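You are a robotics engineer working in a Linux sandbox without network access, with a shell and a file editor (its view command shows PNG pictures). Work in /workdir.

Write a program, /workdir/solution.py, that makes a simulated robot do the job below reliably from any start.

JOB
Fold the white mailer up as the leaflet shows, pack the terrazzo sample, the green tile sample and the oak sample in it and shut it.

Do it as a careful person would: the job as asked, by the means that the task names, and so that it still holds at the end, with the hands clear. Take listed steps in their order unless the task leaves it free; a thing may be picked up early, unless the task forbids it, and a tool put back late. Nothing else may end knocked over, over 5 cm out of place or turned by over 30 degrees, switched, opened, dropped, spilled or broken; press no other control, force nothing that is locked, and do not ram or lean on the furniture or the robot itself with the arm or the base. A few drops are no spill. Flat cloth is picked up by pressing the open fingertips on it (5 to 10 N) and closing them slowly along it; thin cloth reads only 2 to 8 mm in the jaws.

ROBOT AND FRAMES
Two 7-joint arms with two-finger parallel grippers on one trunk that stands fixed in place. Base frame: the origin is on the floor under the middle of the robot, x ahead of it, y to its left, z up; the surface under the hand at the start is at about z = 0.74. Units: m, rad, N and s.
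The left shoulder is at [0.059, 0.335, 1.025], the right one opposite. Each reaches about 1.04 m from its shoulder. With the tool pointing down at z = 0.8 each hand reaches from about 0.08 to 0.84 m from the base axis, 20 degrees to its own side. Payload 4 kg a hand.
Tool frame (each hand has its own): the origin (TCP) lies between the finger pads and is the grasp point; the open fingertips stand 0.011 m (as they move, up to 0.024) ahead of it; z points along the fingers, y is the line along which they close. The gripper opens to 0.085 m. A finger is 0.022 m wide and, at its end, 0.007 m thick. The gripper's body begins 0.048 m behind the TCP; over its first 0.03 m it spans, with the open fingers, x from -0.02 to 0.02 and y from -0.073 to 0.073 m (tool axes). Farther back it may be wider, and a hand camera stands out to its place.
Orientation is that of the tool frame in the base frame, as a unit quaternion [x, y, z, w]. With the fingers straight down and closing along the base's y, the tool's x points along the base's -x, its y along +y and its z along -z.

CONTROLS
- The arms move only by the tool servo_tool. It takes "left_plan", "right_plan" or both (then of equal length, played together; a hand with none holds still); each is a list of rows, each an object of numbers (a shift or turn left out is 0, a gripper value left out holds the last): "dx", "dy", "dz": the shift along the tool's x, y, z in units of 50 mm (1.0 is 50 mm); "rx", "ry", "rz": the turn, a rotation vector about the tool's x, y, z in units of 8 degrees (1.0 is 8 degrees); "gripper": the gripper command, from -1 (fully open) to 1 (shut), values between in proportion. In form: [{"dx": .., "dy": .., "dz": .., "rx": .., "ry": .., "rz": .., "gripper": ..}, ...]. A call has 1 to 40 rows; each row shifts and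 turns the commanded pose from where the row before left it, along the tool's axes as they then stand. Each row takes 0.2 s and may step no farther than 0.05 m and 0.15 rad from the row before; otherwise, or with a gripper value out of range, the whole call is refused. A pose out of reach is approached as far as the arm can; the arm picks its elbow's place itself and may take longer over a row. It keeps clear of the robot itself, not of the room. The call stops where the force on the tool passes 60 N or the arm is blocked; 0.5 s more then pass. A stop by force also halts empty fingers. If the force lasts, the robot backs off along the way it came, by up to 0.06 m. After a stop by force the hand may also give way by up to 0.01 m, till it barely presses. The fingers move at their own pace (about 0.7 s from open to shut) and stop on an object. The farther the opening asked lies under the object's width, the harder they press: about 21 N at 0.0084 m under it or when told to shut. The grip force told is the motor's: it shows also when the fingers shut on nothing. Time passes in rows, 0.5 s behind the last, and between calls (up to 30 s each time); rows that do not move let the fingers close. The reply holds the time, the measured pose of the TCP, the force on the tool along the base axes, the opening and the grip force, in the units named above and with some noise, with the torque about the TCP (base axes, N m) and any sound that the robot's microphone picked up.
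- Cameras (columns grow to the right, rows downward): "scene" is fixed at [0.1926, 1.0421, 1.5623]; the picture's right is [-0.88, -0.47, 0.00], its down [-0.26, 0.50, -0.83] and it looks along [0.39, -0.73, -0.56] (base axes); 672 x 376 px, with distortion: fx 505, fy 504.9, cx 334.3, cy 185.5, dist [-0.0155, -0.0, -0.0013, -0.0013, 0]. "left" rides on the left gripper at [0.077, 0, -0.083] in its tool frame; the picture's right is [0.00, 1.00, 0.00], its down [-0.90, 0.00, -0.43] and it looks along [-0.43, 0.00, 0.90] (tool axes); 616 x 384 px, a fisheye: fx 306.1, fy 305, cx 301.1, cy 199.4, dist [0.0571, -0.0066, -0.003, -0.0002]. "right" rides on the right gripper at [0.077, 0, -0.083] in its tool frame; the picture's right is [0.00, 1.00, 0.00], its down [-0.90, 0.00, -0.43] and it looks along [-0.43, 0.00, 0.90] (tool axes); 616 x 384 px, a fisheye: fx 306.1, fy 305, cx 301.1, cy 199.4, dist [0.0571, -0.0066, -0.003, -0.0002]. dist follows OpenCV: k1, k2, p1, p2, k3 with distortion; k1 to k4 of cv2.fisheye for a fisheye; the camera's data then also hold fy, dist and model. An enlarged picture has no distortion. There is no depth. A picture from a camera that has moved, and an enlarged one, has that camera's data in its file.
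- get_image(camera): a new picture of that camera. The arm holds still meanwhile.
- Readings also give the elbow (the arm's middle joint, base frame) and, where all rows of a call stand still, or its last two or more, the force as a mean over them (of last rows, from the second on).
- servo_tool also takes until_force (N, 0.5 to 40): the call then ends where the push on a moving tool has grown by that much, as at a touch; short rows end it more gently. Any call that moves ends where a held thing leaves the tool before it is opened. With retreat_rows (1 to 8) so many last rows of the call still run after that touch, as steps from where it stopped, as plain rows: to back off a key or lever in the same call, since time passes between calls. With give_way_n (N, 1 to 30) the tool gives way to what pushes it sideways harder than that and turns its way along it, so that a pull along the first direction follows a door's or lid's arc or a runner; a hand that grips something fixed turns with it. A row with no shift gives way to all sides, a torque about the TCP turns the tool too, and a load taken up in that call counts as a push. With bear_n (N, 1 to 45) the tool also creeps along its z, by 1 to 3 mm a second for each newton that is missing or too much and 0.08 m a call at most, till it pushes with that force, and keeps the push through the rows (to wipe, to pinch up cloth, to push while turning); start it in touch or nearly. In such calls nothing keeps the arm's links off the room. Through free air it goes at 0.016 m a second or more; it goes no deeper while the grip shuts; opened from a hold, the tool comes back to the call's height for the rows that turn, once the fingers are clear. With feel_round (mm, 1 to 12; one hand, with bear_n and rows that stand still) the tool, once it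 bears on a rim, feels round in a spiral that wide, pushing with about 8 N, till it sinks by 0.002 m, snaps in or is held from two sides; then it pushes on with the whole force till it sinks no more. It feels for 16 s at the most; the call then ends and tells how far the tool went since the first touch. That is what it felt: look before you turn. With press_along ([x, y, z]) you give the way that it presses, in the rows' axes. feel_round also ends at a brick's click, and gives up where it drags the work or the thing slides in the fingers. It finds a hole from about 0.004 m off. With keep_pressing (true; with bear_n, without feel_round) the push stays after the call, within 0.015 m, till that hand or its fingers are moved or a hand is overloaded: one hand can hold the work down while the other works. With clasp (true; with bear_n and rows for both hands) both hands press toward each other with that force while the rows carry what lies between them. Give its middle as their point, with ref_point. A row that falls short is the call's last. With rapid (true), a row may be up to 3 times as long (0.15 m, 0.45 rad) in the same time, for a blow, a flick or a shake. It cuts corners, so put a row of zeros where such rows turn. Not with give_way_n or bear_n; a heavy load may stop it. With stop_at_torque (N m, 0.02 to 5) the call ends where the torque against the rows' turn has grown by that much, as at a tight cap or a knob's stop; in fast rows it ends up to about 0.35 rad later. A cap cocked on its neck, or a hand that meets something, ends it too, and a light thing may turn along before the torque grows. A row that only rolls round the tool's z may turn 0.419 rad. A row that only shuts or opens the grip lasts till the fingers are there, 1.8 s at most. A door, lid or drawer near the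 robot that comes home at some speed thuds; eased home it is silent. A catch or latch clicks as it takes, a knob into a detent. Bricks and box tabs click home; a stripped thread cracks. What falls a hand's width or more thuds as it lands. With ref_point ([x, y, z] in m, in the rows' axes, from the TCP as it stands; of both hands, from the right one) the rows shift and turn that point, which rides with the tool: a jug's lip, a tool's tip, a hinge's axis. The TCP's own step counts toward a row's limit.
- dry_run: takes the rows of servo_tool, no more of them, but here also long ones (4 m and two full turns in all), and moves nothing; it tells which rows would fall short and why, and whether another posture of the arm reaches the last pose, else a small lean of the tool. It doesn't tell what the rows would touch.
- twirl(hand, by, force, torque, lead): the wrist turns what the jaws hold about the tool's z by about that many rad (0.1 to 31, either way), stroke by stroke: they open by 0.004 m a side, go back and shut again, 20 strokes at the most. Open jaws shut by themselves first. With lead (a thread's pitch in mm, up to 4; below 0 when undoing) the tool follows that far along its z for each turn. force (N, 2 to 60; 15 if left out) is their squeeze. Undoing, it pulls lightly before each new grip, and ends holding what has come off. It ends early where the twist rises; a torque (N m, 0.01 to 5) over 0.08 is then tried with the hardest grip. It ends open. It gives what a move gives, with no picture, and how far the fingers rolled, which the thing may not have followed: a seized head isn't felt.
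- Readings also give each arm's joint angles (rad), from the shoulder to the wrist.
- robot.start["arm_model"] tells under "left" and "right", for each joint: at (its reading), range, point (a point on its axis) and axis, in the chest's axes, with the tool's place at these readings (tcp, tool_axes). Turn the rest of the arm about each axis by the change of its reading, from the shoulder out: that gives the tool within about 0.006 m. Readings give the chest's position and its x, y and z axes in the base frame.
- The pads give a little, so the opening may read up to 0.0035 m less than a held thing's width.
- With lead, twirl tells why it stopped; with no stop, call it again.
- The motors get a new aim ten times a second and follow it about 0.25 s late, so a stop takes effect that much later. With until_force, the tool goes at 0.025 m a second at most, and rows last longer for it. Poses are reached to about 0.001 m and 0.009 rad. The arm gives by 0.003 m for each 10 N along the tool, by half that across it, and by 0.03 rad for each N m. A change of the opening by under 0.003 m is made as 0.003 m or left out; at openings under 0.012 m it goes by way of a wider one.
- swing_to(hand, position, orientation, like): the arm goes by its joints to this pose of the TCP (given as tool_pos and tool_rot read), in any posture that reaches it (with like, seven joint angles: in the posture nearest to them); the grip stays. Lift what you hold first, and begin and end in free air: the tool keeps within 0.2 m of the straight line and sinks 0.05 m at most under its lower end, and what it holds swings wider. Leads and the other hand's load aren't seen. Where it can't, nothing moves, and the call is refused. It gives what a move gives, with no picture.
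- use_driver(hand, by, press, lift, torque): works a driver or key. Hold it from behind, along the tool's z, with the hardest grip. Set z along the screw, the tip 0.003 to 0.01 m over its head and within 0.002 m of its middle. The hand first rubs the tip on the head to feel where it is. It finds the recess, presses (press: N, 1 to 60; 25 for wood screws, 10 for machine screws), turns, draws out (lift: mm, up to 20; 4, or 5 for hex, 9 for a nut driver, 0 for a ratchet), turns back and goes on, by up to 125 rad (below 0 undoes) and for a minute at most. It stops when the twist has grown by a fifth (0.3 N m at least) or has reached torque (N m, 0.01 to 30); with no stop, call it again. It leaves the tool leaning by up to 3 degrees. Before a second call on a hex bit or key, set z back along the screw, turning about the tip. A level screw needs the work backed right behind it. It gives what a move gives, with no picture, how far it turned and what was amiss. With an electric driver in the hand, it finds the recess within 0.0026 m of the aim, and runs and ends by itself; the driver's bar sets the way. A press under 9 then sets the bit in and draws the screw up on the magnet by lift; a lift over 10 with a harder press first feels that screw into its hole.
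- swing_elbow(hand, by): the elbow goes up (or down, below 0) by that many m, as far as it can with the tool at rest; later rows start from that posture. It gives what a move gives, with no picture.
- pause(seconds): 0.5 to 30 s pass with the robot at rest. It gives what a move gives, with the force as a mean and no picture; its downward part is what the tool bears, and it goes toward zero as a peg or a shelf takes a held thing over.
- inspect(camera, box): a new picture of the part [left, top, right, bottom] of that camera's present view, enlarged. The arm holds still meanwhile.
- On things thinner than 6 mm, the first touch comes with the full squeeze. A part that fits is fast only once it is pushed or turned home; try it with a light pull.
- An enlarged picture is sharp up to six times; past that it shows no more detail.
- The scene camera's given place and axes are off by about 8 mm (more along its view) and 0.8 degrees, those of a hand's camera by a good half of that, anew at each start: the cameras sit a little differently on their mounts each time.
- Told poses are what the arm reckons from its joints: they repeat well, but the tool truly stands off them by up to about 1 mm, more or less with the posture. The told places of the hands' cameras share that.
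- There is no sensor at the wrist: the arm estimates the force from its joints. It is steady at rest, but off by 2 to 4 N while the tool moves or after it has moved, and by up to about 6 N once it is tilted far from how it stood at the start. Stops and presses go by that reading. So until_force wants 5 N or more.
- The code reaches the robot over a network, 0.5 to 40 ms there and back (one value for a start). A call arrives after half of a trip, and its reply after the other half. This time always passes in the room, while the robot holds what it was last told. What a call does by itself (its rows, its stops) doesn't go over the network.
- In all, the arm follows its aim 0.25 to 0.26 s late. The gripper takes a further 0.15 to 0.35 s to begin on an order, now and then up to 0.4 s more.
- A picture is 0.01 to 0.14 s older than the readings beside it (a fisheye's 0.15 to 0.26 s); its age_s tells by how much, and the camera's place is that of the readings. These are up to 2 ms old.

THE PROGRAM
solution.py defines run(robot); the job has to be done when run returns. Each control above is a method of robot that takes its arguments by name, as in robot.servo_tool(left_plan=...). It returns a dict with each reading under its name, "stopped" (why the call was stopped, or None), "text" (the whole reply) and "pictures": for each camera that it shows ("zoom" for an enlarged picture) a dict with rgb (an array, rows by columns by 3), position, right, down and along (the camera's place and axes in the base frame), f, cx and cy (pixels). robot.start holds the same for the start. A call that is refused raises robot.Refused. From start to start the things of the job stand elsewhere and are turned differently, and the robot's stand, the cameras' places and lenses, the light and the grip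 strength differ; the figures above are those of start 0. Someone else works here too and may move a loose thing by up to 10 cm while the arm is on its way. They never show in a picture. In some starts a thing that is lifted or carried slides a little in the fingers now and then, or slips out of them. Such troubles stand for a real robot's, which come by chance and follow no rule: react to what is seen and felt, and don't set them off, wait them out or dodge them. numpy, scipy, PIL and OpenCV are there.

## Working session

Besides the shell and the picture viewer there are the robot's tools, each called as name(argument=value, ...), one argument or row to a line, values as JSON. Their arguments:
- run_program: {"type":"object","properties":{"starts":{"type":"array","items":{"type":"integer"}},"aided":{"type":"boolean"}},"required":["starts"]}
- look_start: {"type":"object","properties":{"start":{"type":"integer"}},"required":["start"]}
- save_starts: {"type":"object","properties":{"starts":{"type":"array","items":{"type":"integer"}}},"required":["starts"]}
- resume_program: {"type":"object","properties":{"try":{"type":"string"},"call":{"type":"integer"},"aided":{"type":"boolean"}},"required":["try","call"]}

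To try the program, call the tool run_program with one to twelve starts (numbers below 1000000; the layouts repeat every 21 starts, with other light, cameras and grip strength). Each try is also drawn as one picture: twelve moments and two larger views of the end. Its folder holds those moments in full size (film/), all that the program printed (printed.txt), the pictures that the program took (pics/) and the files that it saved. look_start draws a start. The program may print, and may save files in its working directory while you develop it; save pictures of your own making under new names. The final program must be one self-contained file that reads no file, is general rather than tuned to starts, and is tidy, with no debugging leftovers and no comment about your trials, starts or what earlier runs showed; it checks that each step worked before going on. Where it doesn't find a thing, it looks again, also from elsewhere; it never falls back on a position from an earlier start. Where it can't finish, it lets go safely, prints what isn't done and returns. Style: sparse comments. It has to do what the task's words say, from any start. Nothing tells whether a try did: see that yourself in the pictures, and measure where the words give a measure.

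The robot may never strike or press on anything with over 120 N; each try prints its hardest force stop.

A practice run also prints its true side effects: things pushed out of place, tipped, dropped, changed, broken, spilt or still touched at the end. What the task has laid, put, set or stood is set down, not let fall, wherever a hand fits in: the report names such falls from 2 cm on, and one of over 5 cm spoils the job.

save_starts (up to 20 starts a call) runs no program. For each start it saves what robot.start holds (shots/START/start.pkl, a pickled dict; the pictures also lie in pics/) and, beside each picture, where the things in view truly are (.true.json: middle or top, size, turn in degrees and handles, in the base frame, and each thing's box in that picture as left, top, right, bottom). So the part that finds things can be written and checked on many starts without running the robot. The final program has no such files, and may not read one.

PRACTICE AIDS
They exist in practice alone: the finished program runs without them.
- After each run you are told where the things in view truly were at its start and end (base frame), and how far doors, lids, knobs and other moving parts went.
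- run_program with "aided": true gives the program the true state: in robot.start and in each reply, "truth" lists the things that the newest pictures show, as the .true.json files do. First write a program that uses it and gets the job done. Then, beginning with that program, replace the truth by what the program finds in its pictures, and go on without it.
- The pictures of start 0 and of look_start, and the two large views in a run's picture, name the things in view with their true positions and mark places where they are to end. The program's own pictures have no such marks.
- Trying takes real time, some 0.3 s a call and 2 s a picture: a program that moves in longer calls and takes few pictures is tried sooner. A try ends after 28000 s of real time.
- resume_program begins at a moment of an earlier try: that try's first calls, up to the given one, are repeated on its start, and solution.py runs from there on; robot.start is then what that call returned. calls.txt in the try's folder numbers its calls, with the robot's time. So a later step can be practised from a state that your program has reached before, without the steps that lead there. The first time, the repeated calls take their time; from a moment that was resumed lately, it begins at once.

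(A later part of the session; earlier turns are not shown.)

run_program(
  starts=[57,62,63,64,65,66,67,68],
)

```text
start 57: the program ran to its end; ended at 1142 s after 503 calls; force stops 0; side effects: none; picture: runs/074_start57/film.png
truly, at the start (base frame, m): white mailer middle [0.589, -0.058, 0.741], turned -86.0 degrees; terrazzo sample middle [0.727, -0.3, 0.748], turned 0.0 degrees; white mailer inside top [0.593, -0.058, 0.743], turned -86.0 degrees; green tile sample middle [0.643, -0.443, 0.748], turned 20.0 degrees; oak sample middle [0.72, 0.284, 0.748], turned 125.0 degrees; white mailer right inner wall middle [0.603, -0.261, 0.741], turned to -0.0 degrees (shut 90.0, open 0.0); white mailer left inner wall middle [0.575, 0.144, 0.741], turned to -0.0 degrees (shut 90.0, open 0.0); white mailer left wall top middle [0.578, 0.107, 0.741], turned to -0.0 degrees (shut 90.0, open 0.0); white mailer right wall top middle [0.6, -0.224, 0.741], turned to -0.0 degrees (shut 90.0, open 0.0); white mailer left outer wall middle [0.58, 0.07, 0.741], turned to -0.0 degrees (shut 90.0, open 0.0); white mailer left front ear middle [0.497, 0.048, 0.741], turned to -0.0 degrees (shut 90.0, open 0.0); white mailer right front ear middle [0.512, -0.176, 0.741], turned to -0.0 degrees (shut 90.0, open 0.0); white mailer right outer wall middle [0.598, -0.186, 0.741], turned to -0.0 degrees (shut 90.0, open 0.0); white mailer left back ear middle [0.666, 0.06, 0.741], turned to 0.0 degrees (shut 90.0, open 0.0); white mailer right back ear middle [0.681, -0.165, 0.741], turned to 0.0 degrees (shut 90.0, open 0.0); white mailer front wall middle [0.504, -0.064, 0.741], turned to 0.0 degrees (shut 90.0, open 0.0)
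truly, at the end (base frame, m): white mailer left wall top middle [0.518, 0.083, 0.81], turned to 93.1 degrees (shut 90.0, open 0.0); white mailer right wall top middle [0.523, -0.097, 0.81], turned to 93.3 degrees (shut 90.0, open 0.0); white mailer left outer wall middle [0.518, 0.087, 0.776], turned to 89.6 degrees (shut 90.0, open 0.0); white mailer left lid wing middle [0.52, 0.076, 0.783], turned to 88.1 degrees (shut 90.0, open 0.0); white mailer right outer wall middle [0.523, -0.1, 0.776], turned to 89.6 degrees (shut 90.0, open 0.0); white mailer right lid wing middle [0.525, -0.089, 0.783], turned to 88.2 degrees (shut 90.0, open 0.0); white mailer left inner wall middle [0.518, 0.08, 0.777], turned to 87.3 degrees (shut 90.0, open 0.0); white mailer right inner wall middle [0.523, -0.094, 0.776], turned to 87.0 degrees (shut 90.0, open 0.0); white mailer lid middle [0.521, -0.007, 0.808], turned to 91.5 degrees (shut 90.0, open 0.0); white mailer front wall middle [0.468, -0.008, 0.776], turned to 89.3 degrees (shut 90.0, open 0.0); white mailer tuck flap middle [0.471, -0.008, 0.775], turned to 88.1 degrees (shut 90.0, open 0.0); white mailer back wall middle [0.571, -0.005, 0.776], turned to 91.1 degrees (shut 90.0, open 0.0)
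truly, parts that move: white mailer right inner wall turns from 90 (shut) to 0 (open) degrees: -0 at the start, -0 to 124.8 on the way, 87 at the end; white mailer left inner wall turns from 90 (shut) to 0 (open) degrees: -0 at the start, -0 to 126.9 on the way, 87.3 at the end; white mailer left wall top turns from 90 (shut) to 0 (open) degrees: -0 at the start, -0.5 to 93.4 on the way, 93.1 at the end; white mailer right wall top turns from 90 (shut) to 0 (open) degrees: -0 at the start, -0.3 to 94.1 on the way, 93.3 at the end; white mailer left outer wall turns from 90 (shut) to 0 (open) degrees: -0 at the start, -1.1 to 90.4 on the way, 89.6 at the end; white mailer left front ear turns from 90 (shut) to 0 (open) degrees: -0 at the start, -28.9 to 147.2 on the way, 89.5 at the end; white mailer right front ear turns from 90 (shut) to 0 (open) degrees: -0 at the start, -28.9 to 145.7 on the way, 89.5 at the end; white mailer right outer wall turns from 90 (shut) to 0 (open) degrees: -0 at the start, -0 to 90.4 on the way, 89.6 at the end

start 62: the program ran to its end; ended at 1367 s after 596 calls; force stops 0; side effects: none; picture: runs/074_start62/film.png
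truly, at the start (base frame, m): white mailer middle [0.664, -0.043, 0.741], turned 131.0 degrees; terrazzo sample middle [0.818, -0.313, 0.748], turned -52.0 degrees; white mailer inside top [0.661, -0.045, 0.743], turned 131.0 degrees; green tile sample middle [0.578, -0.337, 0.748], turned 14.0 degrees; oak sample middle [0.751, 0.207, 0.748], turned 122.0 degrees; white mailer right inner wall middle [0.53, 0.11, 0.741], turned to -0.0 degrees (shut 90.0, open 0.0); white mailer right wall top middle [0.555, 0.082, 0.741], turned to -0.0 degrees (shut 90.0, open 0.0); white mailer right outer wall middle [0.579, 0.054, 0.741], turned to -0.0 degrees (shut 90.0, open 0.0); white mailer right front ear middle [0.653, 0.098, 0.741], turned to -0.0 degrees (shut 90.0, open 0.0); white mailer right back ear middle [0.526, -0.013, 0.741], turned to 0.0 degrees (shut 90.0, open 0.0); white mailer tuck flap middle [0.474, -0.208, 0.741], turned to -0.0 degrees (shut 90.0, open 0.0); white mailer right lid wing middle [0.465, -0.073, 0.741], turned to 0.0 degrees (shut 90.0, open 0.0); white mailer left lid wing middle [0.606, -0.235, 0.741], turned to 0.0 degrees (shut 90.0, open 0.0); white mailer lid middle [0.535, -0.155, 0.741], turned to -0.0 degrees (shut 90.0, open 0.0); white mailer front wall middle [0.728, 0.014, 0.741], turned to 0.0 degrees (shut 90.0, open 0.0); white mailer back wall middle [0.599, -0.099, 0.741], turned to -0.0 degrees (shut 90.0, open 0.0)
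truly, at the end (base frame, m): white mailer left wall top middle [0.513, 0.087, 0.81], turned to 93.1 degrees (shut 90.0, open 0.0); white mailer right wall top middle [0.512, -0.093, 0.81], turned to 93.2 degrees (shut 90.0, open 0.0); white mailer left outer wall middle [0.513, 0.091, 0.776], turned to 89.6 degrees (shut 90.0, open 0.0); white mailer left lid wing middle [0.515, 0.08, 0.783], turned to 88.1 degrees (shut 90.0, open 0.0); white mailer right outer wall middle [0.512, -0.096, 0.776], turned to 89.6 degrees (shut 90.0, open 0.0); white mailer right lid wing middle [0.514, -0.086, 0.783], turned to 88.1 degrees (shut 90.0, open 0.0); white mailer left inner wall middle [0.513, 0.084, 0.777], turned to 87.3 degrees (shut 90.0, open 0.0); white mailer right inner wall middle [0.512, -0.09, 0.776], turned to 87.1 degrees (shut 90.0, open 0.0); white mailer lid middle [0.513, -0.003, 0.808], turned to 91.5 degrees (shut 90.0, open 0.0); white mailer front wall middle [0.46, -0.002, 0.776], turned to 89.3 degrees (shut 90.0, open 0.0); white mailer tuck flap middle [0.463, -0.002, 0.775], turned to 88.1 degrees (shut 90.0, open 0.0); white mailer back wall middle [0.563, -0.003, 0.776], turned to 91.1 degrees (shut 90.0, open 0.0)
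truly, parts that move: white mailer right inner wall turns from 90 (shut) to 0 (open) degrees: -0 at the start, -0 to 125.2 on the way, 87.1 at the end; white mailer right wall top turns from 90 (shut) to 0 (open) degrees: -0 at the start, -0.3 to 94.8 on the way, 93.2 at the end; white mailer right outer wall turns from 90 (shut) to 0 (open) degrees: -0 at the start, -0 to 90.4 on the way, 89.6 at the end; white mailer right front ear turns from 90 (shut) to 0 (open) degrees: -0 at the start, -27.9 to 148.7 on the way, 89.5 at the end; white mailer right back ear turns from 90 (shut) to 0 (open) degrees: 0 at the start, -0.9 to 144.9 on the way, 89.5 at the end; white mailer tuck flap turns from 90 (shut) to 0 (open) degrees: -0 at the start, -2.1 to 122.2 on the way, 88.1 at the end; white mailer right lid wing turns from 90 (shut) to 0 (open) degrees: 0 at the start, 0 to 93.6 on the way, 88.1 at the end; white mailer left lid wing turns from 90 (shut) to 0 (open) degrees: 0 at the start, 0 to 94 on the way, 88.1 at the end

start 63: the program ran to its end; ended at 1387 s after 602 calls; force stops 0; side effects: none; picture: runs/074_start63/film.png
truly, at the start (base frame, m): white mailer middle [0.66, 0.039, 0.741], turned 103.0 degrees; terrazzo sample middle [0.727, -0.218, 0.748], turned -169.0 degrees; white mailer inside top [0.656, 0.038, 0.743], turned 103.0 degrees; green tile sample middle [0.617, -0.429, 0.748], turned 108.0 degrees; oak sample middle [0.599, 0.391, 0.748], turned 33.0 degrees; white mailer left lid wing middle [0.518, -0.103, 0.741], turned to 0.0 degrees (shut 90.0, open 0.0); white mailer left back ear middle [0.602, -0.089, 0.741], turned to 0.0 degrees (shut 90.0, open 0.0); white mailer right lid wing middle [0.471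, 0.106, 0.741], turned to 0.0 degrees (shut 90.0, open 0.0); white mailer left inner wall middle [0.705, -0.159, 0.741], turned to -0.0 degrees (shut 90.0, open 0.0); white mailer tuck flap middle [0.415, -0.016, 0.741], turned to -0.0 degrees (shut 90.0, open 0.0); white mailer right back ear middle [0.553, 0.13, 0.741], turned to 0.0 degrees (shut 90.0, open 0.0); white mailer left wall top middle [0.696, -0.123, 0.741], turned to -0.0 degrees (shut 90.0, open 0.0); white mailer lid middle [0.494, 0.002, 0.741], turned to -0.0 degrees (shut 90.0, open 0.0); white mailer left outer wall middle [0.688, -0.086, 0.741], turned to -0.0 degrees (shut 90.0, open 0.0); white mailer back wall middle [0.576, 0.02, 0.741], turned to -0.0 degrees (shut 90.0, open 0.0); white mailer right wall top middle [0.623, 0.201, 0.741], turned to -0.0 degrees (shut 90.0, open 0.0)
truly, at the end (base frame, m): white mailer left wall top middle [0.485, 0.085, 0.811], turned to 89.6 degrees (shut 90.0, open 0.0); white mailer right wall top middle [0.481, -0.095, 0.81], turned to 93.2 degrees (shut 90.0, open 0.0); white mailer left outer wall middle [0.485, 0.088, 0.776], turned to 89.6 degrees (shut 90.0, open 0.0); white mailer left lid wing middle [0.487, 0.078, 0.783], turned to 88.2 degrees (shut 90.0, open 0.0); white mailer right outer wall middle [0.481, -0.099, 0.776], turned to 89.6 degrees (shut 90.0, open 0.0); white mailer right lid wing middle [0.484, -0.088, 0.783], turned to 88.1 degrees (shut 90.0, open 0.0); white mailer left inner wall middle [0.485, 0.082, 0.777], turned to 90.7 degrees (shut 90.0, open 0.0); white mailer right inner wall middle [0.481, -0.092, 0.776], turned to 87.1 degrees (shut 90.0, open 0.0); white mailer lid middle [0.483, -0.005, 0.808], turned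 to 91.5 degrees (shut 90.0, open 0.0); white mailer front wall middle [0.431, -0.004, 0.776], turned to 89.3 degrees (shut 90.0, open 0.0); white mailer tuck flap middle [0.434, -0.004, 0.775], turned to 88.1 degrees (shut 90.0, open 0.0); white mailer back wall middle [0.534, -0.006, 0.776], turned to 91.1 degrees (shut 90.0, open 0.0)
truly, parts that move: white mailer left lid wing turns from 90 (shut) to 0 (open) degrees: 0 at the start, 0 to 94.6 on the way, 88.2 at the end; white mailer left back ear turns from 90 (shut) to 0 (open) degrees: 0 at the start, -8.8 to 144.8 on the way, 89.5 at the end; white mailer right lid wing turns from 90 (shut) to 0 (open) degrees: 0 at the start, 0 to 94 on the way, 88.1 at the end; white mailer left inner wall turns from 90 (shut) to 0 (open) degrees: -0 at the start, -0 to 125.9 on the way, 90.7 at the end; white mailer tuck flap turns from 90 (shut) to 0 (open) degrees: -0 at the start, -1.7 to 121.5 on the way, 88.1 at the end; white mailer right back ear turns from 90 (shut) to 0 (open) degrees: 0 at the start, -0.9 to 144.7 on the way, 89.5 at the end; white mailer left wall top turns from 90 (shut) to 0 (open) degrees: -0 at the start, -0.5 to 89.9 on the way, 89.6 at the end; white mailer lid turns from 90 (shut) to 0 (open) degrees: -0 at the start, -38.4 to 91.5 on the way, 91.5 at the end

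start 64: the program ran to its end; ended at 1409 s after 611 calls; force stops 0; side effects: none; picture: runs/074_start64/film.png
truly, at the start (base frame, m): white mailer middle [0.689, -0.111, 0.741], turned 106.0 degrees; terrazzo sample middle [0.622, -0.355, 0.748], turned 89.0 degrees; white mailer inside top [0.685, -0.112, 0.743], turned 106.0 degrees; green tile sample middle [0.823, -0.389, 0.748], turned 72.0 degrees; oak sample middle [0.826, 0.3, 0.748], turned -129.0 degrees; white mailer left lid wing middle [0.556, -0.261, 0.741], turned to 0.0 degrees (shut 90.0, open 0.0); white mailer right inner wall middle [0.633, 0.084, 0.741], turned to -0.0 degrees (shut 90.0, open 0.0); white mailer right wall top middle [0.643, 0.048, 0.741], turned to -0.0 degrees (shut 90.0, open 0.0); white mailer right back ear middle [0.576, -0.026, 0.741], turned to 0.0 degrees (shut 90.0, open 0.0); white mailer left back ear middle [0.639, -0.243, 0.741], turned to 0.0 degrees (shut 90.0, open 0.0); white mailer right outer wall middle [0.653, 0.012, 0.741], turned to -0.0 degrees (shut 90.0, open 0.0); white mailer right lid wing middle [0.496, -0.055, 0.741], turned to 0.0 degrees (shut 90.0, open 0.0); white mailer lid middle [0.525, -0.158, 0.741], turned to -0.0 degrees (shut 90.0, open 0.0); white mailer tuck flap middle [0.448, -0.181, 0.741], turned to -0.0 degrees (shut 90.0, open 0.0); white mailer back wall middle [0.606, -0.135, 0.741], turned to -0.0 degrees (shut 90.0, open 0.0); white mailer left outer wall middle [0.724, -0.234, 0.741], turned to -0.0 degrees (shut 90.0, open 0.0)
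truly, at the end (base frame, m): white mailer right wall top middle [0.487, -0.094, 0.81], turned to 93.4 degrees (shut 90.0, open 0.0); white mailer left wall top middle [0.485, 0.086, 0.81], turned to 93.2 degrees (shut 90.0, open 0.0); white mailer right outer wall middle [0.487, -0.097, 0.776], turned to 89.6 degrees (shut 90.0, open 0.0); white mailer right lid wing middle [0.489, -0.086, 0.783], turned to 88.4 degrees (shut 90.0, open 0.0); white mailer left outer wall middle [0.485, 0.09, 0.776], turned to 89.6 degrees (shut 90.0, open 0.0); white mailer left lid wing middle [0.487, 0.079, 0.783], turned to 88.1 degrees (shut 90.0, open 0.0); white mailer right inner wall middle [0.487, -0.091, 0.776], turned to 86.7 degrees (shut 90.0, open 0.0); white mailer left inner wall middle [0.485, 0.083, 0.776], turned to 87.1 degrees (shut 90.0, open 0.0); white mailer lid middle [0.486, -0.004, 0.808], turned to 91.5 degrees (shut 90.0, open 0.0); white mailer front wall middle [0.434, -0.004, 0.776], turned to 89.3 degrees (shut 90.0, open 0.0); white mailer tuck flap middle [0.437, -0.004, 0.775], turned to 88.1 degrees (shut 90.0, open 0.0); white mailer back wall middle [0.537, -0.003, 0.776], turned to 91.1 degrees (shut 90.0, open 0.0)
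truly, parts that move: white mailer left lid wing turns from 90 (shut) to 0 (open) degrees: 0 at the start, 0 to 92.3 on the way, 88.1 at the end; white mailer right inner wall turns from 90 (shut) to 0 (open) degrees: -0 at the start, -0 to 125.1 on the way, 86.7 at the end; white mailer right wall top turns from 90 (shut) to 0 (open) degrees: -0 at the start, -0.4 to 93.6 on the way, 93.4 at the end; white mailer right back ear turns from 90 (shut) to 0 (open) degrees: 0 at the start, -1 to 146 on the way, 89.5 at the end; white mailer left back ear turns from 90 (shut) to 0 (open) degrees: 0 at the start, -12.2 to 145.7 on the way, 89.5 at the end; white mailer right outer wall turns from 90 (shut) to 0 (open) degrees: -0 at the start, -0 to 90.4 on the way, 89.6 at the end; white mailer right lid wing turns from 90 (shut) to 0 (open) degrees: 0 at the start, 0 to 95 on the way, 88.4 at the end; white mailer lid turns from 90 (shut) to 0 (open) degrees: -0 at the start, -37 to 91.5 on the way, 91.5 at the end

start 65: the program ran to its end; ended at 1181 s after 504 calls; force stops 0; side effects: none; picture: runs/074_start65/film.png
truly, at the start (base frame, m): white mailer middle [0.597, -0.017, 0.741], turned -96.0 degrees; terrazzo sample middle [0.745, -0.25, 0.748], turned -16.0 degrees; white mailer inside top [0.601, -0.018, 0.743], turned -96.0 degrees; green tile sample middle [0.643, -0.361, 0.748], turned -31.0 degrees; oak sample middle [0.689, 0.275, 0.748], turned 137.0 degrees; white mailer left front ear middle [0.526, 0.104, 0.741], turned to -0.0 degrees (shut 90.0, open 0.0); white mailer front wall middle [0.512, -0.008, 0.741], turned to 0.0 degrees (shut 90.0, open 0.0); white mailer left outer wall middle [0.612, 0.11, 0.741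], turned to -0.0 degrees (shut 90.0, open 0.0); white mailer left wall top middle [0.616, 0.147, 0.741], turned to -0.0 degrees (shut 90.0, open 0.0); white mailer left inner wall middle [0.62, 0.184, 0.741], turned to -0.0 degrees (shut 90.0, open 0.0); white mailer left back ear middle [0.694, 0.085, 0.741], turned to 0.0 degrees (shut 90.0, open 0.0); white mailer right front ear middle [0.501, -0.12, 0.741], turned to -0.0 degrees (shut 90.0, open 0.0); white mailer back wall middle [0.683, -0.027, 0.741], turned to -0.0 degrees (shut 90.0, open 0.0)
truly, at the end (base frame, m): white mailer right wall top middle [0.491, -0.101, 0.81], turned to 93.5 degrees (shut 90.0, open 0.0); white mailer left wall top middle [0.491, 0.079, 0.81], turned to 93.2 degrees (shut 90.0, open 0.0); white mailer right outer wall middle [0.491, -0.104, 0.776], turned to 89.6 degrees (shut 90.0, open 0.0); white mailer right lid wing middle [0.493, -0.094, 0.783], turned to 88.2 degrees (shut 90.0, open 0.0); white mailer left outer wall middle [0.491, 0.083, 0.776], turned to 89.6 degrees (shut 90.0, open 0.0); white mailer left lid wing middle [0.493, 0.072, 0.783], turned to 88.3 degrees (shut 90.0, open 0.0); white mailer right inner wall middle [0.491, -0.098, 0.776], turned to 86.8 degrees (shut 90.0, open 0.0); white mailer left inner wall middle [0.491, 0.076, 0.776], turned to 87.0 degrees (shut 90.0, open 0.0); white mailer lid middle [0.491, -0.011, 0.808], turned to 91.5 degrees (shut 90.0, open 0.0); white mailer front wall middle [0.439, -0.011, 0.776], turned to 89.3 degrees (shut 90.0, open 0.0); white mailer tuck flap middle [0.442, -0.011, 0.775], turned to 88.1 degrees (shut 90.0, open 0.0); white mailer back wall middle [0.542, -0.011, 0.776], turned to 91.1 degrees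 (shut 90.0, open 0.0)
truly, parts that move: white mailer left front ear turns from 90 (shut) to 0 (open) degrees: -0 at the start, -27.9 to 145.9 on the way, 89.5 at the end; white mailer front wall turns from 90 (shut) to 0 (open) degrees: 0 at the start, 0 to 147.2 on the way, 89.3 at the end; white mailer left outer wall turns from 90 (shut) to 0 (open) degrees: -0 at the start, -2.8 to 90.4 on the way, 89.6 at the end; white mailer left wall top turns from 90 (shut) to 0 (open) degrees: -0 at the start, -0.4 to 94.9 on the way, 93.2 at the end; white mailer left inner wall turns from 90 (shut) to 0 (open) degrees: -0 at the start, -0 to 127.9 on the way, 87 at the end; white mailer left back ear turns from 90 (shut) to 0 (open) degrees: 0 at the start, -12.3 to 142.6 on the way, 89.5 at the end; white mailer right front ear turns from 90 (shut) to 0 (open) degrees: -0 at the start, -27.9 to 148.5 on the way, 89.5 at the end; white mailer back wall turns from 90 (shut) to 0 (open) degrees: -0 at the start, -0 to 101.5 on the way, 91.1 at the end

start 66: the program ran to its end; ended at 1209 s after 525 calls; force stops 0; side effects: none; picture: runs/074_start66/film.png
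truly, at the start (base frame, m): white mailer middle [0.577, 0.04, 0.741], turned -116.0 degrees; terrazzo sample middle [0.769, -0.22, 0.748], turned 0.0 degrees; white mailer inside top [0.58, 0.039, 0.743], turned -116.0 degrees; green tile sample middle [0.825, -0.393, 0.748], turned 148.0 degrees; oak sample middle [0.848, 0.221, 0.748], turned 109.0 degrees; white mailer left front ear middle [0.551, 0.179, 0.741], turned to -0.0 degrees (shut 90.0, open 0.0); white mailer front wall middle [0.5, 0.079, 0.741], turned to 0.0 degrees (shut 90.0, open 0.0); white mailer left outer wall middle [0.634, 0.155, 0.741], turned to -0.0 degrees (shut 90.0, open 0.0); white mailer left wall top middle [0.65, 0.189, 0.741], turned to -0.0 degrees (shut 90.0, open 0.0); white mailer left inner wall middle [0.667, 0.222, 0.741], turned to -0.0 degrees (shut 90.0, open 0.0); white mailer left back ear middle [0.702, 0.104, 0.741], turned to 0.0 degrees (shut 90.0, open 0.0); white mailer right front ear middle [0.451, -0.023, 0.741], turned to -0.0 degrees (shut 90.0, open 0.0); white mailer back wall middle [0.654, 0.002, 0.741], turned to -0.0 degrees (shut 90.0, open 0.0); white mailer right outer wall middle [0.519, -0.074, 0.741], turned to -0.0 degrees (shut 90.0, open 0.0); white mailer left lid wing middle [0.776, 0.061, 0.741], turned to 0.0 degrees (shut 90.0, open 0.0); white mailer right wall top middle [0.503, -0.108, 0.741], turned to -0.0 degrees (shut 90.0, open 0.0)
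truly, at the end (base frame, m): white mailer left wall top middle [0.514, 0.088, 0.81], turned to 93.3 degrees (shut 90.0, open 0.0); white mailer right wall top middle [0.52, -0.093, 0.81], turned to 93.4 degrees (shut 90.0, open 0.0); white mailer left outer wall middle [0.514, 0.091, 0.776], turned to 89.6 degrees (shut 90.0, open 0.0); white mailer left lid wing middle [0.517, 0.08, 0.783], turned to 88.4 degrees (shut 90.0, open 0.0); white mailer right outer wall middle [0.52, -0.096, 0.776], turned to 89.6 degrees (shut 90.0, open 0.0); white mailer right lid wing middle [0.522, -0.085, 0.783], turned to 88.5 degrees (shut 90.0, open 0.0); white mailer left inner wall middle [0.515, 0.084, 0.776], turned to 86.9 degrees (shut 90.0, open 0.0); white mailer right inner wall middle [0.52, -0.089, 0.776], turned to 86.6 degrees (shut 90.0, open 0.0); white mailer lid middle [0.517, -0.003, 0.808], turned to 91.5 degrees (shut 90.0, open 0.0); white mailer front wall middle [0.465, -0.004, 0.776], turned to 89.3 degrees (shut 90.0, open 0.0); white mailer tuck flap middle [0.468, -0.004, 0.775], turned to 88.1 degrees (shut 90.0, open 0.0); white mailer back wall middle [0.568, -0.001, 0.776], turned to 91.1 degrees (shut 90.0, open 0.0)
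truly, parts that move: white mailer left front ear turns from 90 (shut) to 0 (open) degrees: -0 at the start, -27.3 to 146.4 on the way, 89.5 at the end; white mailer front wall turns from 90 (shut) to 0 (open) degrees: 0 at the start, 0 to 146.4 on the way, 89.3 at the end; white mailer left outer wall turns from 90 (shut) to 0 (open) degrees: -0 at the start, -1.7 to 90.4 on the way, 89.6 at the end; white mailer left wall top turns from 90 (shut) to 0 (open) degrees: -0 at the start, -0.5 to 93.4 on the way, 93.3 at the end; white mailer left inner wall turns from 90 (shut) to 0 (open) degrees: -0 at the start, -0 to 126.7 on the way, 86.9 at the end; white mailer left back ear turns from 90 (shut) to 0 (open) degrees: 0 at the start, -12.8 to 144.7 on the way, 89.5 at the end; white mailer right front ear turns from 90 (shut) to 0 (open) degrees: -0 at the start, -27.3 to 144.5 on the way, 89.5 at the end; white mailer back wall turns from 90 (shut) to 0 (open) degrees: -0 at the start, -0 to 99.8 on the way, 91.1 at the end

start 67: the program ran to its end; ended at 1196 s after 516 calls; force stops 0; side effects: none; picture: runs/074_start67/film.png
truly, at the start (base frame, m): white mailer middle [0.568, 0.154, 0.741], turned -108.0 degrees; terrazzo sample middle [0.637, -0.215, 0.748], turned -153.0 degrees; white mailer inside top [0.571, 0.152, 0.743], turned -108.0 degrees; green tile sample middle [0.672, -0.343, 0.748], turned -124.0 degrees; oak sample middle [0.576, 0.436, 0.748], turned 44.0 degrees; white mailer left front ear middle [0.521, 0.287, 0.741], turned to -0.0 degrees (shut 90.0, open 0.0); white mailer left outer wall middle [0.606, 0.276, 0.741], turned to -0.0 degrees (shut 90.0, open 0.0); white mailer left wall top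 middle [0.618, 0.312, 0.741], turned to -0.0 degrees (shut 90.0, open 0.0); white mailer front wall middle [0.486, 0.18, 0.741], turned to 0.0 degrees (shut 90.0, open 0.0); white mailer left inner wall middle [0.629, 0.347, 0.741], turned to -0.0 degrees (shut 90.0, open 0.0); white mailer left back ear middle [0.682, 0.235, 0.741], turned to 0.0 degrees (shut 90.0, open 0.0); white mailer back wall middle [0.65, 0.128, 0.741], turned to -0.0 degrees (shut 90.0, open 0.0); white mailer right front ear middle [0.453, 0.072, 0.741], turned to -0.0 degrees (shut 90.0, open 0.0); white mailer right inner wall middle [0.506, -0.04, 0.741], turned to -0.0 degrees (shut 90.0, open 0.0); white mailer left lid wing middle [0.762, 0.205, 0.741], turned to 0.0 degrees (shut 90.0, open 0.0); white mailer right outer wall middle [0.529, 0.032, 0.741], turned to -0.0 degrees (shut 90.0, open 0.0)
truly, at the end (base frame, m): white mailer right wall top middle [0.486, -0.093, 0.81], turned to 93.3 degrees (shut 90.0, open 0.0); white mailer left wall top middle [0.487, 0.087, 0.81], turned to 93.2 degrees (shut 90.0, open 0.0); white mailer right outer wall middle [0.486, -0.096, 0.776], turned to 89.6 degrees (shut 90.0, open 0.0); white mailer right lid wing middle [0.488, -0.086, 0.783], turned to 88.1 degrees (shut 90.0, open 0.0); white mailer left outer wall middle [0.487, 0.091, 0.776], turned to 89.6 degrees (shut 90.0, open 0.0); white mailer left lid wing middle [0.489, 0.08, 0.783], turned to 88.2 degrees (shut 90.0, open 0.0); white mailer right inner wall middle [0.486, -0.09, 0.776], turned to 87.1 degrees (shut 90.0, open 0.0); white mailer left inner wall middle [0.487, 0.084, 0.776], turned to 87.1 degrees (shut 90.0, open 0.0); white mailer lid middle [0.487,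 -0.003, 0.808], turned to 91.5 degrees (shut 90.0, open 0.0); white mailer front wall middle [0.435, -0.003, 0.776], turned to 89.3 degrees (shut 90.0, open 0.0); white mailer tuck flap middle [0.438, -0.003, 0.775], turned to 88.1 degrees (shut 90.0, open 0.0); white mailer back wall middle [0.537, -0.003, 0.776], turned to 91.1 degrees (shut 90.0, open 0.0)
truly, parts that move: white mailer left front ear turns from 90 (shut) to 0 (open) degrees: -0 at the start, -27.9 to 146.1 on the way, 89.5 at the end; white mailer left outer wall turns from 90 (shut) to 0 (open) degrees: -0 at the start, -1.5 to 90.4 on the way, 89.6 at the end; white mailer left wall top turns from 90 (shut) to 0 (open) degrees: -0 at the start, -0.5 to 94.9 on the way, 93.2 at the end; white mailer front wall turns from 90 (shut) to 0 (open) degrees: 0 at the start, 0 to 147 on the way, 89.3 at the end; white mailer left inner wall turns from 90 (shut) to 0 (open) degrees: -0 at the start, -0 to 125.9 on the way, 87.1 at the end; white mailer left back ear turns from 90 (shut) to 0 (open) degrees: 0 at the start, -9.6 to 142.9 on the way, 89.5 at the end; white mailer back wall turns from 90 (shut) to 0 (open) degrees: -0 at the start, -0 to 97.5 on the way, 91.1 at the end; white mailer right front ear turns from 90 (shut) to 0 (open) degrees: -0 at the start, -27.9 to 148 on the way, 89.5 at the end

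start 68: the program ran to its end; ended at 1276 s after 565 calls; force stops 0; side effects: none; picture: runs/074_start68/film.png
truly, at the start (base frame, m): white mailer middle [0.577, -0.106, 0.741], turned 36.0 degrees; terrazzo sample middle [0.767, -0.209, 0.748], turned -9.0 degrees; white mailer inside top [0.575, -0.103, 0.743], turned 36.0 degrees; green tile sample middle [0.689, -0.357, 0.748], turned -161.0 degrees; oak sample middle [0.596, 0.331, 0.748], turned 129.0 degrees; white mailer right lid wing middle [0.564, 0.094, 0.741], turned to 0.0 degrees (shut 90.0, open 0.0); white mailer tuck flap middle [0.429, 0.097, 0.741], turned to -0.0 degrees (shut 90.0, open 0.0); white mailer lid middle [0.477, 0.032, 0.741], turned to -0.0 degrees (shut 90.0, open 0.0); white mailer right back ear middle [0.618, 0.029, 0.741], turned to 0.0 degrees (shut 90.0, open 0.0); white mailer left front ear middle [0.536, -0.241, 0.741], turned to -0.0 degrees (shut 90.0, open 0.0); white mailer left wall top middle [0.443, -0.204, 0.741], turned to -0.0 degrees (shut 90.0, open 0.0); white mailer left outer wall middle [0.474, -0.181, 0.741], turned to -0.0 degrees (shut 90.0, open 0.0); white mailer back wall middle [0.526, -0.036, 0.741], turned to -0.0 degrees (shut 90.0, open 0.0); white mailer left inner wall middle [0.413, -0.226, 0.741], turned to -0.0 degrees (shut 90.0, open 0.0); white mailer left back ear middle [0.436, -0.104, 0.741], turned to 0.0 degrees (shut 90.0, open 0.0); white mailer left lid wing middle [0.39, -0.032, 0.741], turned to 0.0 degrees (shut 90.0, open 0.0)
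truly, at the end (base frame, m): white mailer right wall top middle [0.483, -0.101, 0.81], turned to 93.2 degrees (shut 90.0, open 0.0); white mailer left wall top middle [0.467, 0.079, 0.81], turned to 93.1 degrees (shut 90.0, open 0.0); white mailer right outer wall middle [0.483, -0.104, 0.776], turned to 89.6 degrees (shut 90.0, open 0.0); white mailer left outer wall middle [0.467, 0.082, 0.776], turned to 89.6 degrees (shut 90.0, open 0.0); white mailer right lid wing middle [0.485, -0.093, 0.783], turned to 88.1 degrees (shut 90.0, open 0.0); white mailer left lid wing middle [0.47, 0.072, 0.783], turned to 88.1 degrees (shut 90.0, open 0.0); white mailer right inner wall middle [0.483, -0.098, 0.776], turned to 87.2 degrees (shut 90.0, open 0.0); white mailer left inner wall middle [0.468, 0.076, 0.777], turned to 87.3 degrees (shut 90.0, open 0.0); white mailer lid middle [0.476, -0.011, 0.808], turned to 91.5 degrees (shut 90.0, open 0.0); white mailer front wall middle [0.424, -0.016, 0.776], turned to 89.2 degrees (shut 90.0, open 0.0); white mailer tuck flap middle [0.427, -0.015, 0.775], turned to 88.1 degrees (shut 90.0, open 0.0); white mailer back wall middle [0.526, -0.007, 0.776], turned to 91.1 degrees (shut 90.0, open 0.0)
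truly, parts that move: white mailer right lid wing turns from 90 (shut) to 0 (open) degrees: 0 at the start, 0 to 93.4 on the way, 88.1 at the end; white mailer tuck flap turns from 90 (shut) to 0 (open) degrees: -0 at the start, -2.7 to 119.8 on the way, 88.1 at the end; white mailer lid turns from 90 (shut) to 0 (open) degrees: -0 at the start, -38.5 to 91.5 on the way, 91.5 at the end; white mailer right back ear turns from 90 (shut) to 0 (open) degrees: 0 at the start, -1.6 to 143.2 on the way, 89.5 at the end; white mailer left front ear turns from 90 (shut) to 0 (open) degrees: -0 at the start, -27.9 to 146.7 on the way, 89.5 at the end; white mailer left wall top turns from 90 (shut) to 0 (open) degrees: -0 at the start, -0.5 to 93.4 on the way, 93.1 at the end; white mailer left outer wall turns from 90 (shut) to 0 (open) degrees: -0 at the start, -1.4 to 90.5 on the way, 89.6 at the end; white mailer back wall turns from 90 (shut) to 0 (open) degrees: -0 at the start, -0 to 100.3 on the way, 91.1 at the end
```

```bash
cd /workdir; dev/s 074 | cut -c1-1500; for d in runs/074*; do echo $d; grep -h 'packed' $d/log.txt | cut -c1-120; cat $d/printed.txt | tail -3; done
```

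```text
### /workdir/runs/074_start57
find blank; make room; raise front wall; raise back wall; 108; fold right ears in; fold left ears in; raise right wall; curled; latch right wall; !! call 204 ['heard: click']; o8.5 F32 g6; lay lid back; raise left wall; curled; latch left wall; !! call 288 ['heard: click']; o8.5 F32 g4; pack terrazzo sample; stack 18.2; pack green tile sample; stack 34.3; pack oak sample; Backing off: fingers missed oak sample.; stack 34.7; NOT DONE 0; stack 50.3; fold wings in; shut lid; The mailer is folded, packed and shut.; 
#502 1134s LOOK 0.63 (520.5 -7.8 -88.6) err None f=89 b=91 lid=92 tuck=82 fe=90/90 be=90/90 o=90/90 t=92/92 i=88/88 w=85/85 | true: 
### /workdir/runs/074_start62
find blank; make room; drag oak [752. 208. 740.] [732. 268. 740.]; drag oak [752. 208. 740.] [732. 268. 740.]; drag green tile [580. -340. 740.] [576. -368. 740.]; drag green tile [580. -340. 740.] [576. -368. 740.]; drag terrazzo [820. -316. 740.] [732. -320. 740.]; drag terrazzo [820. -316. 740.] [732. -320. 740.]; raise front wall; raise back wall; 108; fold right ears in; fold left ears in; raise right wall; curled; latch right wall; o8.5 F32 g4; lay lid back; raise left wall; curled; latch left wall; !! call 412 ['heard: click']; o8.5 F32 g6; pack terrazzo sample; stack 19.0; pack green tile sample; stack 34.6; pack oak sample; stack 51.0; fold wings in; shut lid; The mailer is folded, packed and shut.; 
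#595 1360s LOOK 0.66 (512.9 -2.1 -90.3) err None f=89 b=91 lid=91 tuck=72 fe=90/90 be=90/90 o=90/90 t=92/92 i=88/88 w=85/85 | true: 
### /workdir/runs/074_start63
find blank; make room; drag terrazzo [728. -220. 740.] [720. -260. 740.]; drag terrazzo [728. -220. 740.] [720. -260. 740.]; raise front wall; raise back wall; 108; 108; fold right ears in; fold left ears in; raise right wall; curled; latch right wall; o8.5 F32 g20; !! call 334 ['heard: click']; o8.5 F40 g19; lay lid back; raise left wall; curled; latch left wall; !! call 418 ['heard: click']; o8.5 F32 g6; pack terrazzo sample; stack 19.1; pack green tile sample; stack 35.1; pack oak sample; stack 50.9; fold wings in; shut lid; The mailer is folded, packed and shut.; 
#601 1378s LOOK 0.66 (483.2 -5.2 -91.0) err None f=90 b=91 lid=91 tuck=67 fe=90/90 be=90/90 o=90/90 t=92/92 i=88/88 w=85/85 | true: 
### /workdir/runs/074_start64
find blank; make room; drag green tile [824. -392. 740.] [732. -392. 740.]; drag green tile [824. -392. 740.] [732. -392. 740.]; drag oak [828. 300. 740.] [732. 304. 740.]; drag oak [828. 300. 740.] [732. 304. 740.]; raise front wall; raise back wall; 108; fold right ears in; fold left ears in; raise right wall; curled; latch right wall; !! call 342 ['heard: click']; o8.5 F32 g3; lay lid back; raise left wall; curled; latch left wall; !! call 427 ['heard: click']; o8.5 F32 g5; pack terrazzo sample; stack 18.6; pack green tile sample; stack 34.8; pack oak sample; stack 50.9; fold wings in; shut lid; The mailer is folded, packed and shut.; 
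#610 1401s LOOK 0.64 (487.0 -3.8 -89.5) err None f=90 b=91 lid=90 tuck=72 fe=90/90 be=90/90 o=90/90 t=92/92 i=88/88 w=85/85 | true: 
### /workdir/runs/074_start65
find blank; make room; raise front wall; raise back wall; 108; 108; fold right ears in; fold left ears in; raise right wall; curled; latch right wall; o8.5 F32 g4; lay lid back; raise left wall; curled; latch left wall; o8.5 F32 g3; pack terrazzo sample; stack 19.0; pack green tile sample; stack 35.0; pack oak sample; stack 50.8; fold wings in; shut lid; The mailer is folded, packed and shut.; 
#503 1173s LOOK 0.60 (491.5 -10.0 -90.2) err None f=89 b=91 lid=90 tuck=82 fe=90/90 be=90/90 o=90/90 t=92/92 i=88/88 w=85/85 | true: 
### /workdir/runs/074_start66
find blank; make room; drag terrazzo [768. -224. 740.] [732. -248. 740.]; drag terrazzo [768. -224. 740.] [732. -248. 740.]; drag green tile [824. -396. 740.] [732. -392. 740.]; drag green tile [824. -396. 740.] [732. -392. 740.]; drag oak [852. 220. 740.] [732. 244. 740.]; drag oak [852. 220. 740.] [732. 244. 740.]; raise front wall; raise back wall; 108; fold right ears in; fold left ears in; raise right wall; curled; latch right wall; o8.5 F32 g22; lay lid back; raise left wall; curled; latch left wall; o8.5 F32 g22; pack terrazzo sample; stack 18.6; pack green tile sample; stack 34.7; pack oak sample; stack 50.8; fold wings in; shut lid; The mailer is folded, packed and shut.; 
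#524 1201s LOOK 0.66 (517.8 -3.3 -88.3) err None f=90 b=91 lid=91 tuck=90 fe=90/90 be=90/90 o=90/90 t=92/92 i=88/88 w=85/85 | true: 
### /workdir/runs/074_start67
find blank; make room; drag green tile [672. -344. 740.] [708. -392. 740.]; drag green tile [672. -344. 740.] [708. -392. 740.]; drag terrazzo [636. -212. 740.] [672. -236. 740.]; drag terrazzo [636. -212. 740.] [672. -236. 740.]; raise front wall; raise back wall; 108; 108; fold right ears in; fold left ears in; raise right wall; curled; latch right wall; !! call 246 ['heard: click']; o8.5 F32 g5; lay lid back; raise left wall; curled; latch left wall; o8.5 F32 g5; pack terrazzo sample; stack 18.3; pack green tile sample; stack 34.6; pack oak sample; stack 50.6; fold wings in; shut lid; The mailer is folded, packed and shut.; 
#515 1188s LOOK 0.67 (485.8 -2.4 -90.6) err None f=90 b=91 lid=91 tuck=69 fe=90/90 be=90/90 o=90/90 t=92/92 i=88/88 w=85/85 | true: 
### /workdir/runs/074_start68
find blank; make room; drag terrazzo [768. -212. 740.] [720. -212. 740.]; drag terrazzo [768. -212. 740.] [720. -212. 740.]; raise front wall; raise back wall; 108; fold right ears in; fold left ears in; raise right wall; curled; latch right wall; o8.5 F32 g4; lay lid back; raise left wall; curled; latch left wall; !! call 381 ['heard: click']; o8.5 F32 g11; pack terrazzo sample; stack 18.6; pack green tile sample; stack 34.7; pack oak sample; stack 51.0; fold wings in; shut lid; The mailer is folded, packed and shut.; 
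#564 1268s LOOK 0.64 (475.8 -11.5 -85.0) err None f=89 b=92 lid=91 tuck=77 fe=90/90 be=90/90 o=90/90 t=92/92 i=88/88 w=85/85 | true: 
runs/074_start57
   packed terrazzo 0.78 [ 1.6 -7.4  0. ] 0
   packed green tile 0.79 [ 1.4 -5.   0. ] 0
   packed oak 0.89 [ 1.5 -4.5  0. ] -4
The mailer is folded, packed and shut.
runs/074_start62
   packed terrazzo 0.82 [ 4.9 -6.4  0. ] 0
   packed green tile 0.85 [ 0.9 -4.9  0. ] 0
   packed oak 0.83 [-3.1 -5.1  0. ] -4
The mailer is folded, packed and shut.
runs/074_start63
   packed terrazzo 0.89 [ 3.4 -9.1  0. ] -4
   packed green tile 0.82 [-0.2 -4.   0. ] 0
   packed oak 0.82 [ 3.6 -3.4  0. ] 4
The mailer is folded, packed and shut.
runs/074_start64
   packed terrazzo 0.79 [ 2.5 -7.9  0. ] 0
   packed green tile 0.74 [-1.6 -2.1  0. ] 0
   packed oak 0.86 [ 2.5 -1.9  0. ] -4
The mailer is folded, packed and shut.
runs/074_start65
   packed terrazzo 0.83 [ 2.1 -9.1  0. ] 0
   packed green tile 0.83 [-1.3 -5.6  0. ] 0
   packed oak 0.76 [-1.3 -1.1  0. ] -4
The mailer is folded, packed and shut.
runs/074_start66
   packed terrazzo 0.82 [-1.8 -8.1  0. ] 0
   packed green tile 0.9 [ 2.5 -3.2  0. ] 0
   packed oak 0.83 [-1.4 -3.1  0. ] -4
The mailer is folded, packed and shut.
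runs/074_start67
   packed terrazzo 0.86 [ 1.4 -7.1  0. ] 0
   packed green tile 0.77 [ 1.4 -4.   0. ] 0
   packed oak 0.89 [ 1.4 -4.4  0. ] -4
The mailer is folded, packed and shut.
runs/074_start68
   packed terrazzo 0.86 [-2.3 -9.8  0. ] 0
   packed green tile 0.84 [-1.5 -3.9  0. ] -4
   packed oak 0.73 [ 2.4 -4.   0. ] 0
The mailer is folded, packed and shut.
```

```bash
cd /workdir; cat src/a_core.py src/b_rig.py
```

```text
"""Folds a roll-end mailer, packs three samples in it and shuts it.

Lengths are in mm, angles in degrees. The mailer's frame has its origin on the table under the middle of the
base, X along the base and Y toward the lid. side = +1 is the right hand and the mailer's +X end.
"""
import re
from contextlib import contextmanager, suppress

import cv2
import numpy as np
from scipy import ndimage
from scipy.spatial.transform import Rotation

EX, EY, EZ = np.eye(3)
HAND = {1: 'right', -1: 'left'}


class Trouble(Exception):
    pass


def vec(*v):
    return np.array(v, float)


def unit(v):
    return np.asarray(v, float) / np.linalg.norm(v)


def sin(a):
    return np.sin(np.radians(a))


def cos(a):
    return np.cos(np.radians(a))


def wrap(a, period=360):
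    return (a + period / 2) % period - period / 2


def turn(axis, angle):
    return Rotation.from_rotvec(unit(axis) * np.radians(angle)).as_matrix()


def axes(z, x):
    z = unit(z)
    x = unit(np.asarray(x, float) - z * np.dot(x, z))
    return np.column_stack([x, np.cross(z, x), z])


def reach(opening):
    """How far the fingertips stand ahead of the TCP."""
    return 24 + 57.2 * (np.sqrt(1 - ((opening / 2 - 5.5) / 57.2) ** 2) - 0.9954)


class Pose:
    """A pose of the TCP with the opening of the fingers."""

    def __init__(self, p, R, opening):
        self.p, self.R, self.opening = np.asarray(p, float), R, opening

    def shifted(self, *d):
        return Pose(self.p + vec(*d), self.R, self.opening)

    def backed(self, distance):
        return self.shifted(*(-distance * self.R[:, 2]))

    def opened(self, opening):
        return Pose(self.p, self.R, opening)

    def mirrored(self, side):
        if side > 0:
            return self
        return Pose(self.p * (-1, 1, 1), np.diag([-1, 1, 1]) @ self.R @ np.diag([1, -1, 1]), self.opening)

    def tip(self):
        return self.p + self.R[:, 2] * reach(self.opening)


def tip_at(point, R, opening=0, finger=0):
    """The pose that puts the middle of the fingertips (or the inner edge of finger +-1) at a point."""
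    return Pose(np.asarray(point, float) - R @ vec(0, finger * opening / 2, reach(opening)), R, opening)


class Place:
    """A frame that lies on the table."""

    def __init__(self, x, y, yaw, z):
        self.x, self.y, self.yaw, self.z = x, y, wrap(yaw), z
        self.o, self.R = vec(x, y, z), turn(EZ, yaw)

    def world(self, points):
        return np.asarray(points, float) @ self.R.T + self.o

    def local(self, points):
        return (np.asarray(points, float) - self.o) @ self.R

    def moved(self, x, y):
        return Place(*self.world((x, y, 0))[:2], self.yaw, self.z)

    def toward(self, other, shares):
        change = vec(other.x - self.x, other.y - self.y, wrap(other.yaw - self.yaw))
        return Place(*(vec(self.x, self.y, self.yaw) + shares * change), self.z)

    def distance(self, other):
        return np.linalg.norm(self.o - other.o)

    def near(self, other, distance, angle, period=360):
        return self.distance(other) < distance and abs(wrap(self.yaw - other.yaw, period)) < angle

    def __call__(self, pose):
        return Pose(self.world(pose.p), self.R @ pose.R, pose.opening)


# ---------------------------------------------------------------- the blank

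CARD, SIDE_X = 3.0, 93.3


def both_sides(half):
    return half + [(-x, y) for x, y in half[::-1]]


def make_panels():
    """name: (parent, a point of the crease, the way from the crease into the panel, outline), all laid flat."""
    ear = [(90, 53.7), (133.5, 54), (137.5, 58), (137.5, 102), (112, 116.5), (90, 118)]
    wing = [(82, 123), (91, 124), (100, 127), (112, 134), (123, 143), (133, 154), (141.5, 165), (141.5, 192.5),
            (82, 213)]
    tuck = [(77.5, 220.1), (77.5, 260.5), (75.8, 269), (71, 276), (64, 280.8), (55.5, 282.5)]
    panels = {
        'base': (None, None, None, both_sides([(93.3, -51.6), (93.3, 51.6)])),
        'front': ('base', (0, -51.6), (0, -1), both_sides([(90, -120.3), (90, -51.6)])),
        'back': ('base', (0, 51.6), (0, 1), both_sides([(90, 51.6), (90, 120.3)])),
        'lid': ('back', (0, 120.3), (0, 1), both_sides([(82, 120.3), (82, 220.1)])),
        'tuck': ('lid', (0, 220.1), (0, 1), both_sides(tuck)),
    }
    for s in (1, -1):
        for name, parent, x, outline in (
                ('front ear', 'front', 90, [(x, -y) for x, y in ear]),
                ('back ear', 'back', 90, ear),
                ('wing', 'lid', 82, wing),
                ('outer', 'base', 93.3, [(93.3, -52), (162.3, -52), (162.3, 52), (93.3, 52)]),
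                ('top', ('outer', s), 162.3, [(162.3, -48.3), (169.1, -48), (169.1, 48), (162.3, 48.3)]),
                ('inner', ('top', s), 169.1, [(169.1, -48), (236.5, -45), (236.5, 45), (169.1, 48)])):
            panels[name, s] = (parent, (s * x, 0), (s, 0), [(s * u, v) for u, v in outline])
    return panels


PANELS = make_panels()


def lineage(name):
    return [name] + lineage(PANELS[name][0]) if name else []


def fold(angles):
    """The rotation and shift that take each flat panel to its folded place."""
    frames = {'base': (np.eye(3), np.zeros(3))}
    for name, (parent, crease, way, _) in PANELS.items():
        if parent:
            R, t = frames[parent]
            angle = angles.get(name, 0)
            if angle:
                Q, c = turn((way[1], -way[0], 0), angle), vec(*crease, CARD / 2)
                R, t = R @ Q, t + R @ (c - Q @ c)
            frames[name] = R, t
    return frames


def on_panel(name, angles, x, y, z=0.0):
    """Where a point of the flat blank goes; z = 0 is the outer face."""
    R, t = fold(angles)[name]
    return R @ vec(x, y, z) + t


def riding(pose, name, angles):
    """Where a pose that is fixed to a panel of the flat blank goes."""
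    R, t = fold(angles)[name]
    return Pose(R @ pose.p + t, R @ pose.R, pose.opening)


def sweep(start, end, step):
    return np.linspace(start, end, max(2, int(np.ceil(abs(end - start) / step)) + 1))

# ---------------------------------------------------------------- the robot

POSTURE = (-12, 28, -50, 81, 18, 88, 150)


def split(R, side):
    """Lean (a rotation vector) and camera bearing of a tool, the bearing within the wrist's range."""
    axis = np.cross(-EZ, R[:, 2])
    lean = axis * np.arctan2(np.linalg.norm(axis), -R[2, 2]) / max(np.linalg.norm(axis), 1e-9)
    x = Rotation.from_rotvec(-lean).apply(R[:, 0])
    return np.r_[lean, np.radians((np.degrees(np.arctan2(side * x[1], -x[0])) + 50) % 360 - 50)]


def join(parts, side):
    return Rotation.from_rotvec(parts[:3]).as_matrix() @ axes(-EZ, (-np.cos(parts[3]), side * np.sin(parts[3]), 0))


class Rig:
    """Keeps the commanded poses, since the robot's rows are steps from them."""

    def __init__(self, robot):
        self.robot, self.state = robot, robot.start
        self.aim = {side: self.pose(side) for side in HAND}
        self.clicks = 0

    def call(self, name, **arguments):
        reply = getattr(self.robot, name)(**arguments)
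        self.clicks += len(re.findall(r'heard:.*click', reply['text']))
        if 'left_tool_pos' in reply:
            self.state = reply
        return reply

    def read(self, side, name):
        return np.array(self.state[f'{HAND[side]}_{name}'], float)

    def pose(self, side):
        return Pose(1000 * self.read(side, 'tool_pos'), Rotation.from_quat(self.read(side, 'tool_rot')).as_matrix(),
                    1000 * float(self.read(side, 'opening')))

    def force(self, side):
        return self.read(side, 'wrist_force')

    def settle(self, *sides):
        """Takes the measured pose as the commanded one, as the steps drift. Only for hands that touch nothing."""
        for side in sides:
            self.aim[side] = self.pose(side).opened(self.aim[side].opening)

    def steps(self, side, path, pace):
        poses, last = [], self.aim[side]
        for goal in path:
            a, b = split(last.R, side), split(goal.R, side)
            swing = np.degrees(np.linalg.norm(b[:3] - a[:3]))
            size = max(np.linalg.norm(goal.p - last.p) / pace, swing / 7)
            n = max(1, int(np.ceil(max(size, np.degrees(abs(b[3] - a[3])) / 8))))
            while True:
                part = [Pose(last.p + (goal.p - last.p) * t, join(a + (b - a) * t, side), goal.opening)
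                        for t in np.arange(1, n + 1) / n]
                turns = [Rotation.from_matrix(u.R.T @ v.R).magnitude() for u, v in zip([last] + part, part)]
                if max(turns) < 0.147:
                    break
                n += 1
            poses += part
            last = goal
        return poses

    def rows(self, side, poses):
        rows = []
        for goal in poses:
            last, self.aim[side] = self.aim[side], goal
            step = np.r_[last.R.T @ (goal.p - last.p) / 50,
                         Rotation.from_matrix(last.R.T @ goal.R).as_rotvec(degrees=True) / 8,
                         np.clip(1 - goal.opening / 42.5, -1, 1)]
            rows.append(dict(zip(('dx', 'dy', 'dz', 'rx', 'ry', 'rz', 'gripper'), map(float, step))))
        return rows

    def move(self, paths, pace=35, carrying=False, **options):
        """Takes each hand through its poses at pace mm a row."""
        poses = {side: self.steps(side, path, pace) for side, path in paths.items()}
        while any(poses.values()):
            n = max(map(len, poses.values()))
            poses = {side: path + [(path or [self.aim[side]])[-1]] * (n - len(path)) for side, path in poses.items()}
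            plans = {HAND[side] + '_plan': self.rows(side, path[:40]) for side, path in poses.items()}
            reply = self.call('servo_tool', **plans, **options)
            if not reply['stopped'] and 'out of reach' not in reply['text']:
                poses = {side: path[40:] for side, path in poses.items()}
                continue
            wanted = dict(self.aim)
            self.settle(*(HAND if reply['stopped'] else poses))
            # Card that slides off half open fingers also counts as a lost load.
            if carrying or 'left the tool' not in str(reply['stopped']):
                raise Trouble(f"a move was cut short ({reply['stopped'] or 'out of reach'})")
            row = min(int(re.findall(r'row (\d+)', reply['stopped'] + ' row 40')[0]), 40, n)
            poses = {side: self.steps(side, poses[side][row - 1:] if side in poses else [wanted[side]], 45)
                     for side in HAND}

    def go(self, side, *path, **options):
        self.move({side: path}, **options)

    def approach(self, goals, slack=4, **options):
        """Goes gently to the poses. A touch ends the move, and is a trouble if it comes more than slack too soon."""
        self.settle(*goals)
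        try:
            self.move({side: [pose] for side, pose in goals.items()}, pace=5, until_force=12, **options)
        except Trouble:
            if any(np.linalg.norm(self.pose(side).p - pose.p) > slack for side, pose in goals.items()):
                raise

    def holds(self, side, least):
        """Whether something keeps the fingers that much farther apart than they were told to be."""
        return self.pose(side).opening > self.aim[side].opening + least

    def bears(self, side):
        """Whether something keeps a hand that presses down above its aim."""
        return self.pose(side).p[2] > self.aim[side].p[2] + 4

    def swing(self, side, pose):
        """Goes to a pose in the posture that leaves the wrist its whole range."""
        with suppress(self.robot.Refused):
            self.call('swing_to', hand=HAND[side], position=list(pose.p / 1000), like=list(np.radians(POSTURE)),
                      orientation=list(Rotation.from_matrix(pose.R).as_quat()))
        self.settle(side)

    def wrist_flipped(self, side):
        return self.read(side, 'joint angles')[5] < 0

    def pause(self, seconds):
        self.call('pause', seconds=seconds)

    def picture(self, camera):
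        return self.call('get_image', camera=camera)['pictures'][camera]
```

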